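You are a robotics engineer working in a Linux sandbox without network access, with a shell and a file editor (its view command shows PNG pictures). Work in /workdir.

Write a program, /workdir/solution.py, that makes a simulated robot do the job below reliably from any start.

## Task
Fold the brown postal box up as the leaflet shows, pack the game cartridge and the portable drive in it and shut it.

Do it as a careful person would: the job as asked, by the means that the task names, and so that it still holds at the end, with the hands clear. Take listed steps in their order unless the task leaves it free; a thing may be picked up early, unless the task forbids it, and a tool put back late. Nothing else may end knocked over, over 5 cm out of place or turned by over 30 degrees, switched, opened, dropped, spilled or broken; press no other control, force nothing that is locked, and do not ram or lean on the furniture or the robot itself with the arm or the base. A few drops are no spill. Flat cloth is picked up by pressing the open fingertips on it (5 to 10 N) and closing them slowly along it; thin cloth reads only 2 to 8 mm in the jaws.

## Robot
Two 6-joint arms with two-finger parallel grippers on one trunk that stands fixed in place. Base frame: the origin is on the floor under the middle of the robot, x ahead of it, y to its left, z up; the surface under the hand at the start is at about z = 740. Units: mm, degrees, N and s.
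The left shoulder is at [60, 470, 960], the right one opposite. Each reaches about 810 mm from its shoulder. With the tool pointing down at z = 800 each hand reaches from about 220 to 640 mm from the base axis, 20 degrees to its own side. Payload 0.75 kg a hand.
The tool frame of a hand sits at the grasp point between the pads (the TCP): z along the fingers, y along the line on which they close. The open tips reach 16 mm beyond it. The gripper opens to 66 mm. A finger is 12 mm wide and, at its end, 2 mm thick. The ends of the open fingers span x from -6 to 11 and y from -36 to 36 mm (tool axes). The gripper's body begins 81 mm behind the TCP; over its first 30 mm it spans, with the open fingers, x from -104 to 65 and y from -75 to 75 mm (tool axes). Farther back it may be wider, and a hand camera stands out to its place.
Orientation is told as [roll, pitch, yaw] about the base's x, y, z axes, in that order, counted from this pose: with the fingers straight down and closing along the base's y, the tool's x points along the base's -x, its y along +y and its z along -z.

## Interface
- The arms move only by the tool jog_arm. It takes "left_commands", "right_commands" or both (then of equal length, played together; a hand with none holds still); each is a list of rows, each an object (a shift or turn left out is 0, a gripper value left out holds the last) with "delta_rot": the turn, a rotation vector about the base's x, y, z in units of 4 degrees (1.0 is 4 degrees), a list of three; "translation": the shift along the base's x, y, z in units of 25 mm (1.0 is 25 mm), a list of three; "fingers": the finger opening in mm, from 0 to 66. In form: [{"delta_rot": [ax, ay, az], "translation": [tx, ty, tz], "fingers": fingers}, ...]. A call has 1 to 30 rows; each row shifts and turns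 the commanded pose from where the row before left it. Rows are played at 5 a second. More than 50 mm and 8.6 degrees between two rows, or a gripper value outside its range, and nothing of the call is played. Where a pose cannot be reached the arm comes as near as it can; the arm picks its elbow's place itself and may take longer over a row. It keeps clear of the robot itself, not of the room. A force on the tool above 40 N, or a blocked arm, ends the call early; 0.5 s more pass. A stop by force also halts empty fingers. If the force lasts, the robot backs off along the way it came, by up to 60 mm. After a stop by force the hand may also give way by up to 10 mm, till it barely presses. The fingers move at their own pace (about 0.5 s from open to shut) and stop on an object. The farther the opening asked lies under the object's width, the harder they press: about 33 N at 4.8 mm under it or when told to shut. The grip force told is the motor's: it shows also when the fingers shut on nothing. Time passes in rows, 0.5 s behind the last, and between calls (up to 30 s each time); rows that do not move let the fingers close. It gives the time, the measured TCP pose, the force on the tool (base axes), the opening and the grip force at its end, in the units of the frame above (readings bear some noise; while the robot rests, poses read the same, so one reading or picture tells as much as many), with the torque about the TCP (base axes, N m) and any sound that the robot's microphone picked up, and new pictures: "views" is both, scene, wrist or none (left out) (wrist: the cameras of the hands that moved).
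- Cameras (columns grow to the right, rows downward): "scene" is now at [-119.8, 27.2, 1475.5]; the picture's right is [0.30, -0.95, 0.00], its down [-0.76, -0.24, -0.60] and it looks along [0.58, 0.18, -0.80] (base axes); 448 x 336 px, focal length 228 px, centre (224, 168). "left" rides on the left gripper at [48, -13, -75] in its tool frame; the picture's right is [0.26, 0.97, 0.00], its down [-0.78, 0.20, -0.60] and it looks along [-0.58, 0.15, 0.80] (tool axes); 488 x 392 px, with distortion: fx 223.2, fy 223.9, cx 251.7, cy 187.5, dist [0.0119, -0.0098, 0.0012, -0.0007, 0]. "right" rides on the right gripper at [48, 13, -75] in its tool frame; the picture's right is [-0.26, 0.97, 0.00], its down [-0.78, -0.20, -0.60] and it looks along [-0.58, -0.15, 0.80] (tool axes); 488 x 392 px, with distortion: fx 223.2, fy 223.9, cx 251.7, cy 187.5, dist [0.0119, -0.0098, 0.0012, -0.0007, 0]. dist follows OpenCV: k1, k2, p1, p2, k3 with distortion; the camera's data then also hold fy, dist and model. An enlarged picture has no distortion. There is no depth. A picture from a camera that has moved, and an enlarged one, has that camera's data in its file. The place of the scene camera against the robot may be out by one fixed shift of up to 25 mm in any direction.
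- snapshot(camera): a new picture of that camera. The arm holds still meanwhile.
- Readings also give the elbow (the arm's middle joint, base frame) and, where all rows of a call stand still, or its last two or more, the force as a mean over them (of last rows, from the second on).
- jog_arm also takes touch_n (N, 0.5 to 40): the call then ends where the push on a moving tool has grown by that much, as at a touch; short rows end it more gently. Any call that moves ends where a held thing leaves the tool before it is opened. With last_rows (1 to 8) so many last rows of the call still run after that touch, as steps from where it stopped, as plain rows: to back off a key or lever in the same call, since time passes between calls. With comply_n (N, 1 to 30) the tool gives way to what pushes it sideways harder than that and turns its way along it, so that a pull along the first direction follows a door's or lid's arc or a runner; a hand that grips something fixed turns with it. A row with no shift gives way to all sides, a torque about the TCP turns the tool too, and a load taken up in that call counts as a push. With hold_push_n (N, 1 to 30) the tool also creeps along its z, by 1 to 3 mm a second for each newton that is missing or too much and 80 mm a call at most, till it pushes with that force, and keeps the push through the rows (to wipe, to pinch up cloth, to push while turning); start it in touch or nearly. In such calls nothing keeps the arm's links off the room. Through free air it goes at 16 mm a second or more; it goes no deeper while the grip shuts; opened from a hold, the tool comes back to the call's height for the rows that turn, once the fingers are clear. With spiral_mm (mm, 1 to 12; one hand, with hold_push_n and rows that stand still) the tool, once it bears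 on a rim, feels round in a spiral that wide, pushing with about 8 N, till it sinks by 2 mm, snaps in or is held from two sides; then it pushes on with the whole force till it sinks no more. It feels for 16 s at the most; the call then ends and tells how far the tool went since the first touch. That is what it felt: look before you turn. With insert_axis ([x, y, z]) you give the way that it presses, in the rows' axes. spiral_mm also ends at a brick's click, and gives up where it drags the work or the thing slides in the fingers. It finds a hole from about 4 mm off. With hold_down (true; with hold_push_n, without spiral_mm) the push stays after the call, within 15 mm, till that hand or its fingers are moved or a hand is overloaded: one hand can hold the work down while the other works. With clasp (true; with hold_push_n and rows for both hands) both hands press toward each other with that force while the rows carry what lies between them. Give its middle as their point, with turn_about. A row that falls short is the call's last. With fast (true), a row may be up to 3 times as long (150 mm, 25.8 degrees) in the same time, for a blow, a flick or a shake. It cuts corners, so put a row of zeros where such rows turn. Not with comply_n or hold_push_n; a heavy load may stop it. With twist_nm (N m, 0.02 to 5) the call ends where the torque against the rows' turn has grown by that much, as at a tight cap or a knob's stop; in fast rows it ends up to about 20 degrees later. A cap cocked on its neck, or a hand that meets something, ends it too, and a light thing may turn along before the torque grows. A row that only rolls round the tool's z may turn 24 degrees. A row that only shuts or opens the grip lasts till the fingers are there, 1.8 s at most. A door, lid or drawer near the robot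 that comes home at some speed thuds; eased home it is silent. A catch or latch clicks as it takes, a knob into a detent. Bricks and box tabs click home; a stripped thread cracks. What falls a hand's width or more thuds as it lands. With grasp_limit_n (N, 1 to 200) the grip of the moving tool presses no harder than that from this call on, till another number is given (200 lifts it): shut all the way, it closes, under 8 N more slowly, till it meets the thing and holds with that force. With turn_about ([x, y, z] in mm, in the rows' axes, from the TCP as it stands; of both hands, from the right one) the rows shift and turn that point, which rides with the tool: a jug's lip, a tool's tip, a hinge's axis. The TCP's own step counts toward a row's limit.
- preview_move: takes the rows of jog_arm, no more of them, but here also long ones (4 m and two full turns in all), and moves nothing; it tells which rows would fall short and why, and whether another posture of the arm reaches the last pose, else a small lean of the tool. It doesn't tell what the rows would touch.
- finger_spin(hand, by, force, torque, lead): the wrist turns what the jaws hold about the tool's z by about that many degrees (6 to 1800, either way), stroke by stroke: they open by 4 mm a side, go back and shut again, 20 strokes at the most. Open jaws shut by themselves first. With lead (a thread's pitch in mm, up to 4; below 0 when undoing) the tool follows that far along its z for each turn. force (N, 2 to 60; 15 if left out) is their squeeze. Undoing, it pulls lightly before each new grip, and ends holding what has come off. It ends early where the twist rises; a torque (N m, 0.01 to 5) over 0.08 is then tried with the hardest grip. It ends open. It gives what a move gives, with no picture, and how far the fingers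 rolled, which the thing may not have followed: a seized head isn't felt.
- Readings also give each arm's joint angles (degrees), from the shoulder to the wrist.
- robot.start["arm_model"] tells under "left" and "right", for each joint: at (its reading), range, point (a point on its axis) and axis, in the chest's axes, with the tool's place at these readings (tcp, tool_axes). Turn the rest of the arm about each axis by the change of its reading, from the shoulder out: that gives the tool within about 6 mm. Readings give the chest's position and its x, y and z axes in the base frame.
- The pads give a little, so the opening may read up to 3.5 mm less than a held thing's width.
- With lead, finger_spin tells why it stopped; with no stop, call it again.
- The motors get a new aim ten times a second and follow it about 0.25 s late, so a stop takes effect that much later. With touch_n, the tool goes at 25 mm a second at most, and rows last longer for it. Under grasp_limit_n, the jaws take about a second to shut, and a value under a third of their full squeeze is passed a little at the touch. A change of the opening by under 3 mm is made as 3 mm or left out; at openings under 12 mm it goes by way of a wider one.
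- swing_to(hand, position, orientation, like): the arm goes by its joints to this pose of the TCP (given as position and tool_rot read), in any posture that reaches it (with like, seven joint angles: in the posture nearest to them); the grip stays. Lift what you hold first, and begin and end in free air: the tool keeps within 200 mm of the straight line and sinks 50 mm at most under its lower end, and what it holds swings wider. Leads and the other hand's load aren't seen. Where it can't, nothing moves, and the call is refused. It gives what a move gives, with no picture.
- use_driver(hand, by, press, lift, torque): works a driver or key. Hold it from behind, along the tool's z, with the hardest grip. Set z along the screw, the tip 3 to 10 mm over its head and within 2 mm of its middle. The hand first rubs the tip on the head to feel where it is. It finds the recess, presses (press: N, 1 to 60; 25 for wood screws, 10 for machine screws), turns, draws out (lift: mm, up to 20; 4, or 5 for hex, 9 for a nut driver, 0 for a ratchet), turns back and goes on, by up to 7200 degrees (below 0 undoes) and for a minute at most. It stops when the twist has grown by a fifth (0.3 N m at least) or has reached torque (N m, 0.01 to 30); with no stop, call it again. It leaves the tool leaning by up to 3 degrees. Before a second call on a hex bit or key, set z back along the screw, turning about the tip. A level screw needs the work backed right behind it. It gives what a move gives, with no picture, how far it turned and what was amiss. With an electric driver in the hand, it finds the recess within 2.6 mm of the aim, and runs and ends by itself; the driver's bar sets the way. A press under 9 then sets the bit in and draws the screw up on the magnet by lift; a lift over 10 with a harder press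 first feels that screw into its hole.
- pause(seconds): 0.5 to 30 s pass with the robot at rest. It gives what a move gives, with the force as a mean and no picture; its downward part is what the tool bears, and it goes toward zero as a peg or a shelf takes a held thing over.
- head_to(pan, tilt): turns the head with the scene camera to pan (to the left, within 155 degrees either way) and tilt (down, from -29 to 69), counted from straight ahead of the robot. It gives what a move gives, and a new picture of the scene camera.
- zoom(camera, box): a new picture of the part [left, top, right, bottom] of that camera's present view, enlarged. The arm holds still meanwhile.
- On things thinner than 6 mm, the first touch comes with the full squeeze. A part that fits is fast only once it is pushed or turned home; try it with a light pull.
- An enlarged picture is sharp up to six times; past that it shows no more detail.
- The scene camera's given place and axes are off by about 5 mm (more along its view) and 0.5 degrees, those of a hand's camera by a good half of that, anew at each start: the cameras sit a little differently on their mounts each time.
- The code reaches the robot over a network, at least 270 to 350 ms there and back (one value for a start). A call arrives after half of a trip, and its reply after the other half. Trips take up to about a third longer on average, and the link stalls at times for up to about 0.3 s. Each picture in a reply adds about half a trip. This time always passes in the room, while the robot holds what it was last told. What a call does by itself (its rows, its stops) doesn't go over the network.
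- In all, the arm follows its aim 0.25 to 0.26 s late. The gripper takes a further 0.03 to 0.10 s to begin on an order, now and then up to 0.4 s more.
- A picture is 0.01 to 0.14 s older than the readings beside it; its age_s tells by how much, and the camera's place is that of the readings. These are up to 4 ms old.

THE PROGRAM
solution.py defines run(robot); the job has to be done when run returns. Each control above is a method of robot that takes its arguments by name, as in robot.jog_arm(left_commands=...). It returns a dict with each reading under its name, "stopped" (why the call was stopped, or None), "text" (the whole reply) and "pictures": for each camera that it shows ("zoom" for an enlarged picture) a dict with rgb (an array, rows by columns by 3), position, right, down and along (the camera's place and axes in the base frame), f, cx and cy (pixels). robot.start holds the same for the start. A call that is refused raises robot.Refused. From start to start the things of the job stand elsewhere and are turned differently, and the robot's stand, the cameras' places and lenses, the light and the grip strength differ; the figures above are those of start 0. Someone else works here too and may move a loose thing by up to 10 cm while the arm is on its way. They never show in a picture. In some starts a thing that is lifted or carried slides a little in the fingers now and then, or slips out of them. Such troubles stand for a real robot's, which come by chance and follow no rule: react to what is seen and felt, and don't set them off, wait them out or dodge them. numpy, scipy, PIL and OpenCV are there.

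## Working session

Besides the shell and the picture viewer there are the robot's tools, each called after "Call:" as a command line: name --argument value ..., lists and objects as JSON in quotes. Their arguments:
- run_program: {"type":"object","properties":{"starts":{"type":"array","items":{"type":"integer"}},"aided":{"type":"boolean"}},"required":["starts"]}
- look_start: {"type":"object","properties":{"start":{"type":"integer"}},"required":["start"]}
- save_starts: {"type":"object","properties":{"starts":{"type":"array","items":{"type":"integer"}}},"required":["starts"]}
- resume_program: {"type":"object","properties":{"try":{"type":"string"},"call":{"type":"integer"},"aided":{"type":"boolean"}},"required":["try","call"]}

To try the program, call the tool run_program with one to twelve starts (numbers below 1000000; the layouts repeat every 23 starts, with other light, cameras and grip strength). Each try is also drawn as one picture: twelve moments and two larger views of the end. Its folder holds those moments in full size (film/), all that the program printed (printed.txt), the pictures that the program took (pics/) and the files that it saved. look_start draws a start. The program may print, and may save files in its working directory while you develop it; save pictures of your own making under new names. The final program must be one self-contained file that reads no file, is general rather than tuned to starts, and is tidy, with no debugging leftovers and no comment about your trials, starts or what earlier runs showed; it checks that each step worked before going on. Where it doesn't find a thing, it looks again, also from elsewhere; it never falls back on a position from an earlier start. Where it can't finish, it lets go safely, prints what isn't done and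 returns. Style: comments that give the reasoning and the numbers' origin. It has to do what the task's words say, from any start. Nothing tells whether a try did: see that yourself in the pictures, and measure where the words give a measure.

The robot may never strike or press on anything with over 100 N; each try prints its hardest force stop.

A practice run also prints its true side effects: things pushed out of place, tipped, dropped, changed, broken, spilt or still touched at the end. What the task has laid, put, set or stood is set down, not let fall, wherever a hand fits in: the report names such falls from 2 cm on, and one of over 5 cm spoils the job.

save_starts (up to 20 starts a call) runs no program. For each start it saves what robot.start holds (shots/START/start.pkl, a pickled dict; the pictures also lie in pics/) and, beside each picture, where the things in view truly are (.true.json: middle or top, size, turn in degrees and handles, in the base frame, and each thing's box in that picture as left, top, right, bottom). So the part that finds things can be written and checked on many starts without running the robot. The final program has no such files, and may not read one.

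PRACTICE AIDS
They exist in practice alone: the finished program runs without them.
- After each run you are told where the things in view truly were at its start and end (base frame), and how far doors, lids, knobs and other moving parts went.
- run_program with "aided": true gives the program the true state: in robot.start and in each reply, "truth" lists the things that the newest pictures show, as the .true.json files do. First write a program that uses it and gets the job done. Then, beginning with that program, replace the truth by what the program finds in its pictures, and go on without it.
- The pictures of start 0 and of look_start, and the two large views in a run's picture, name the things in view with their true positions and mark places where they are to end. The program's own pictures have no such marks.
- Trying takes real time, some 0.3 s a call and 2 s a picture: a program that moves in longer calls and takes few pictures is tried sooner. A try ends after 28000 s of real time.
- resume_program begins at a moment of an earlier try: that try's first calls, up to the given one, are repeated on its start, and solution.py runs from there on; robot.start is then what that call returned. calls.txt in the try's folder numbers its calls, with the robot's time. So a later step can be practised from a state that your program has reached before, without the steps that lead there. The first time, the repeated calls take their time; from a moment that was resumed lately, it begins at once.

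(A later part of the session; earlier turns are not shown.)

View /workdir/runs/085_start136/film.png

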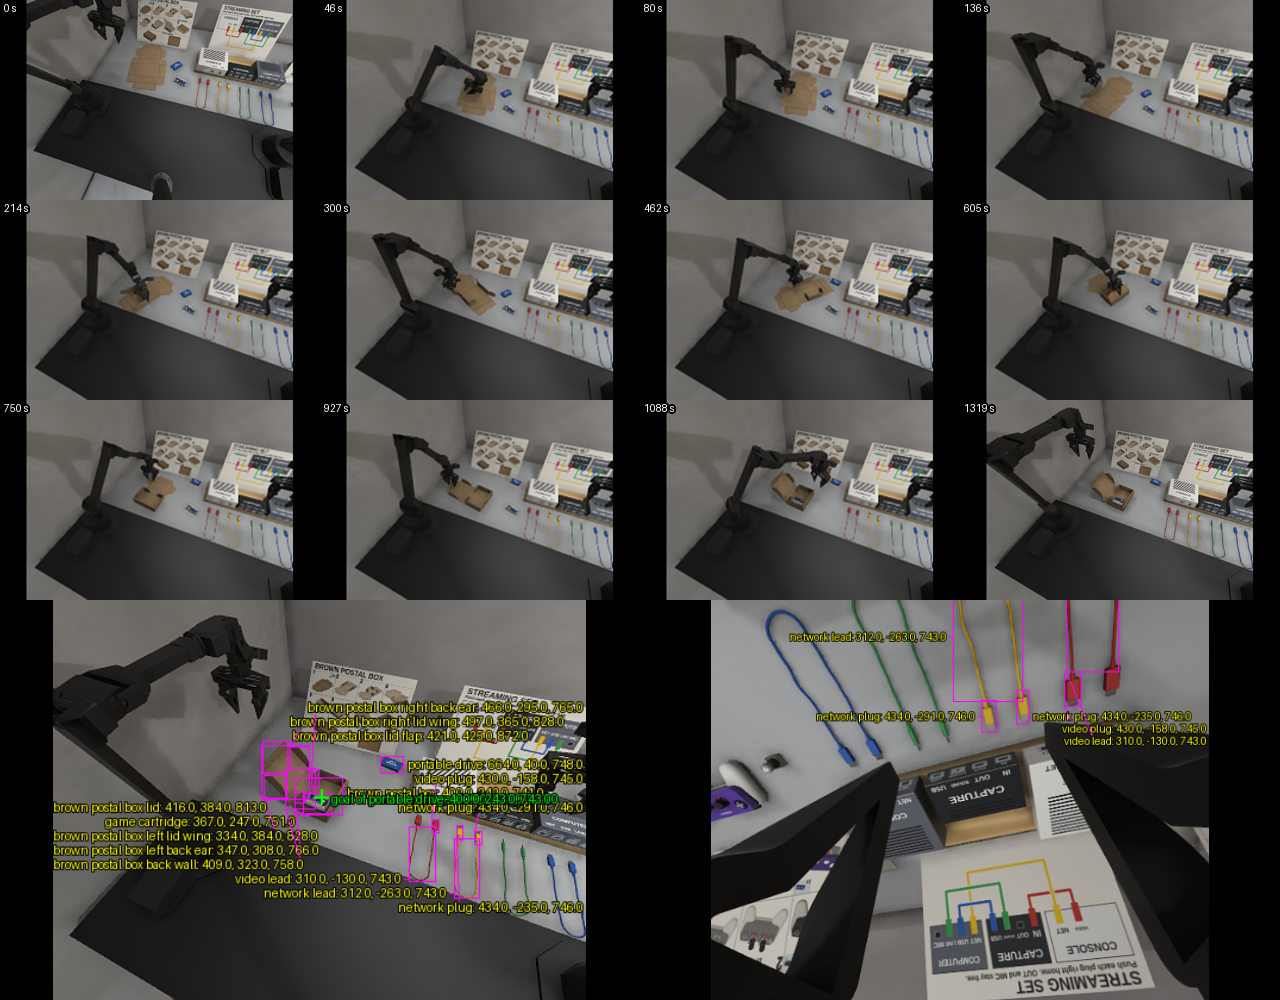

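```bash
cd /workdir; python3 - <<'E'
import cv2,glob,numpy as np
def tile(ims,cols,out):
    h,w=ims[0].shape[:2]; M=np.zeros((h*-(-len(ims)//cols),w*cols,3),np.uint8)
    for k,i in enumerate(ims): M[k//cols*h:k//cols*h+h,k%cols*w:k%cols*w+w]=i
    cv2.imwrite(out,M)
ims=[]
for s in (115,119,121,122,129,130,131,132,133,135,136,117):
    f=sorted(glob.glob(f'runs/085_start{s}/pics/*_left.png'))[-1]
    i=cv2.resize(cv2.imread(f),(420,337)); cv2.putText(i,str(s),(5,22),0,0.8,(0,255,255),2); ims.append(i)
tile(ims,4,'/tmp/ends.png')
ims=[]
for s in (115,119,121,122,129,130,131,132,133,135,136,117):
    f=sorted(glob.glob(f'runs/085_start{s}/film/*.png'))[-1]
    i=cv2.imread(f); h,w=i.shape[:2]; i=cv2.resize(i[int(.25*h):int(.7*h),int(.28*w):int(.73*w)],(420,315),interpolation=cv2.INTER_CUBIC); cv2.putText(i,str(s),(5,22),0,0.8,(0,255,255),2); ims.append(i)
tile(ims,4,'/tmp/ends2.png')
ims=[]
for f in sorted(glob.glob('runs/085_start136/film/*.png'))[3:11]:
    i=cv2.imread(f); h,w=i.shape[:2]; i=cv2.resize(i[int(.25*h):int(.7*h),int(.35*w):int(.8*w)],(420,315),interpolation=cv2.INTER_CUBIC); cv2.putText(i,f.split('/')[-1],(5,22),0,0.7,(0,255,255),2); ims.append(i)
tile(ims,4,'/tmp/f136.png')
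E
cmp solution.py runs/085_start117/solution.py && echo same
```

```text
same
```

View /tmp/ends.png

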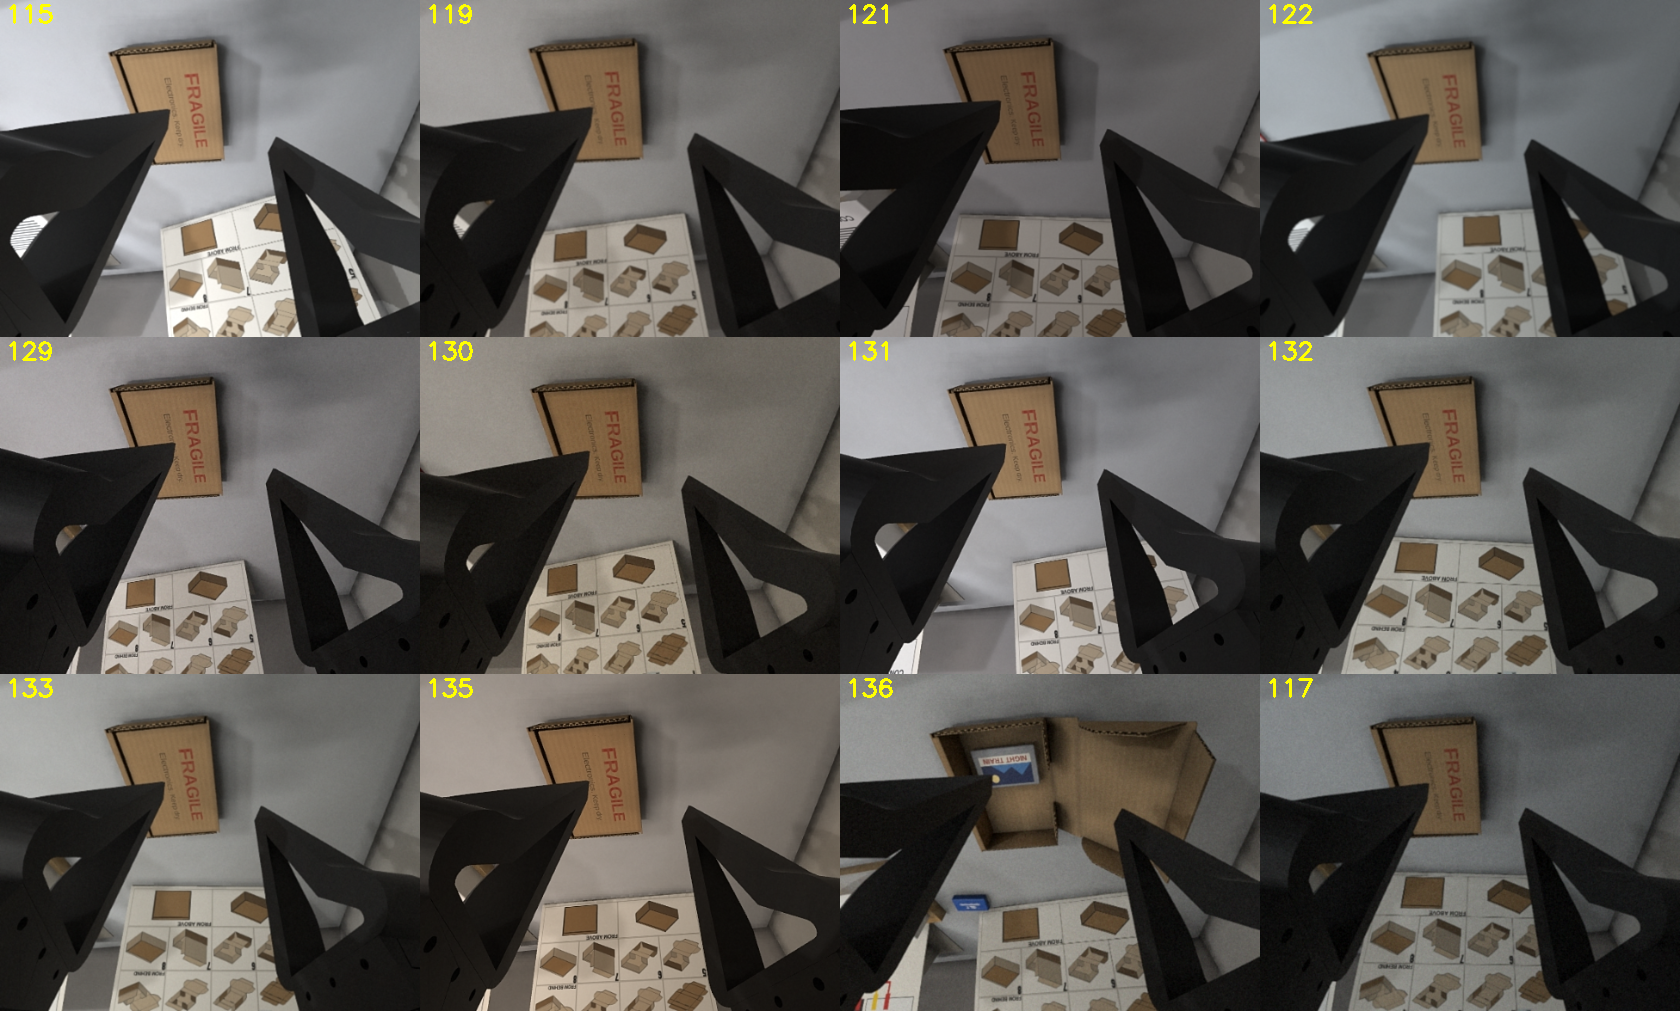

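View /tmp/ends2.png

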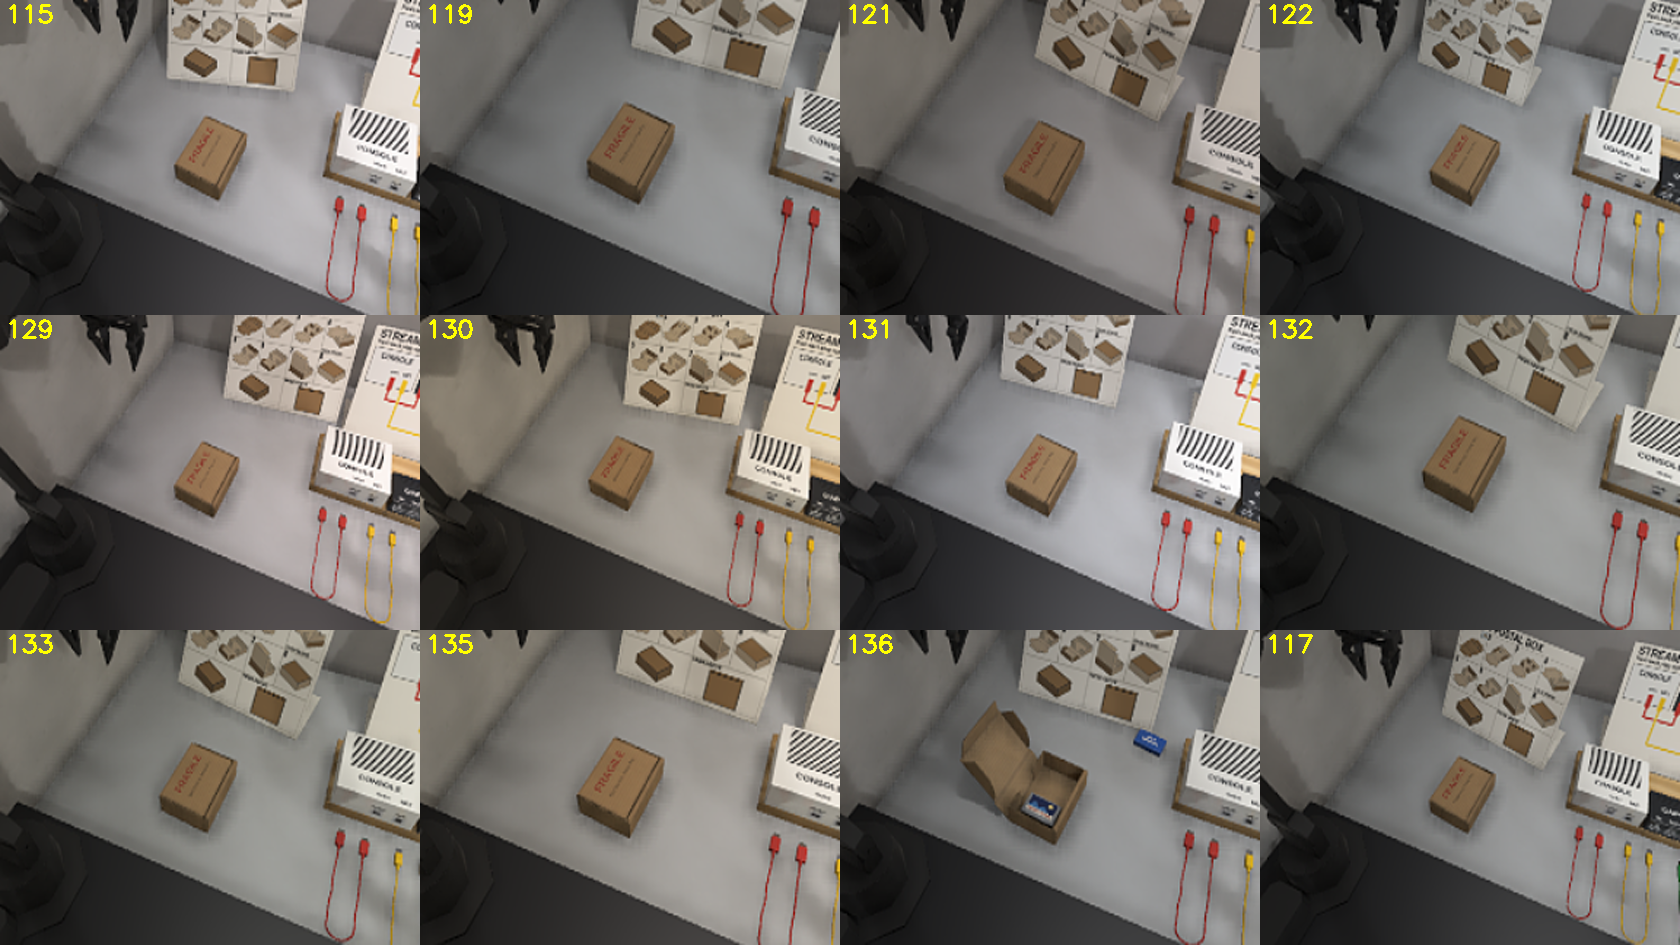

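View /tmp/f136.png

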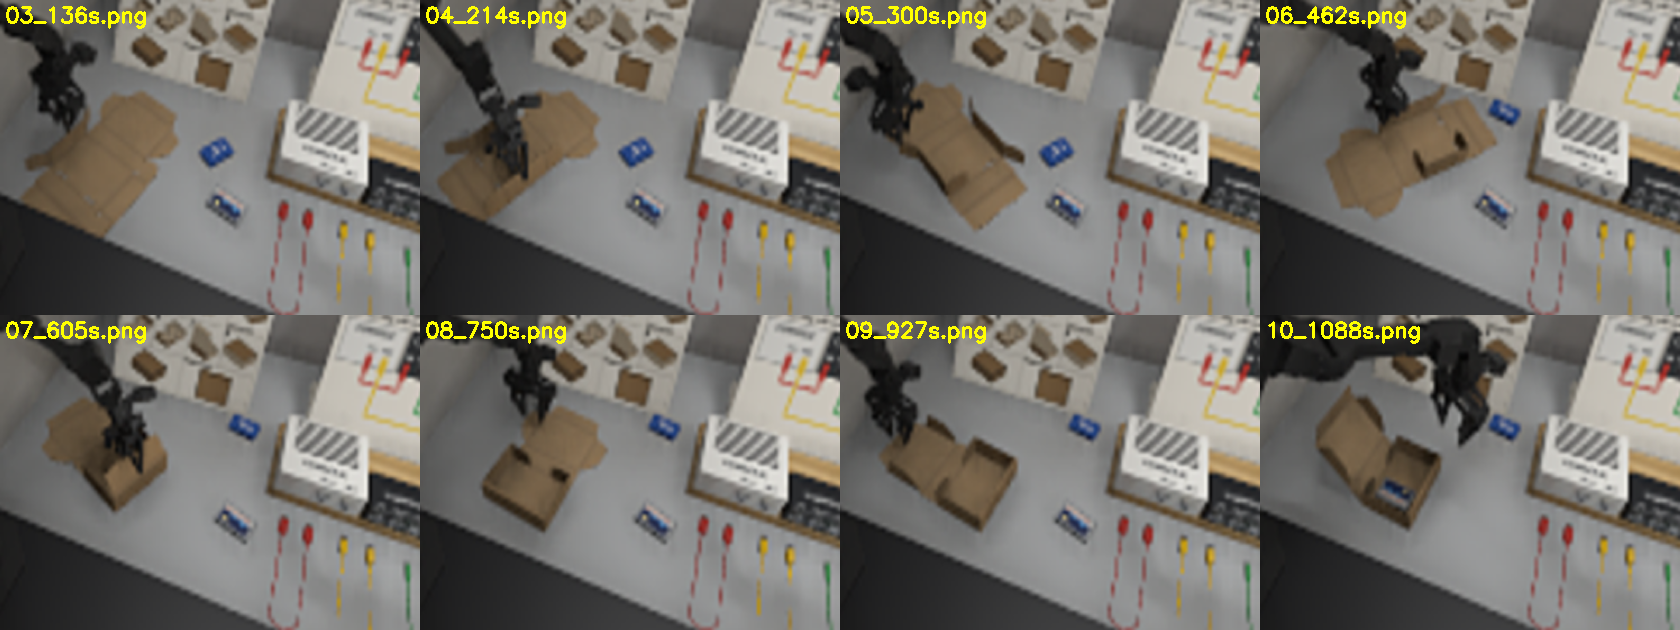

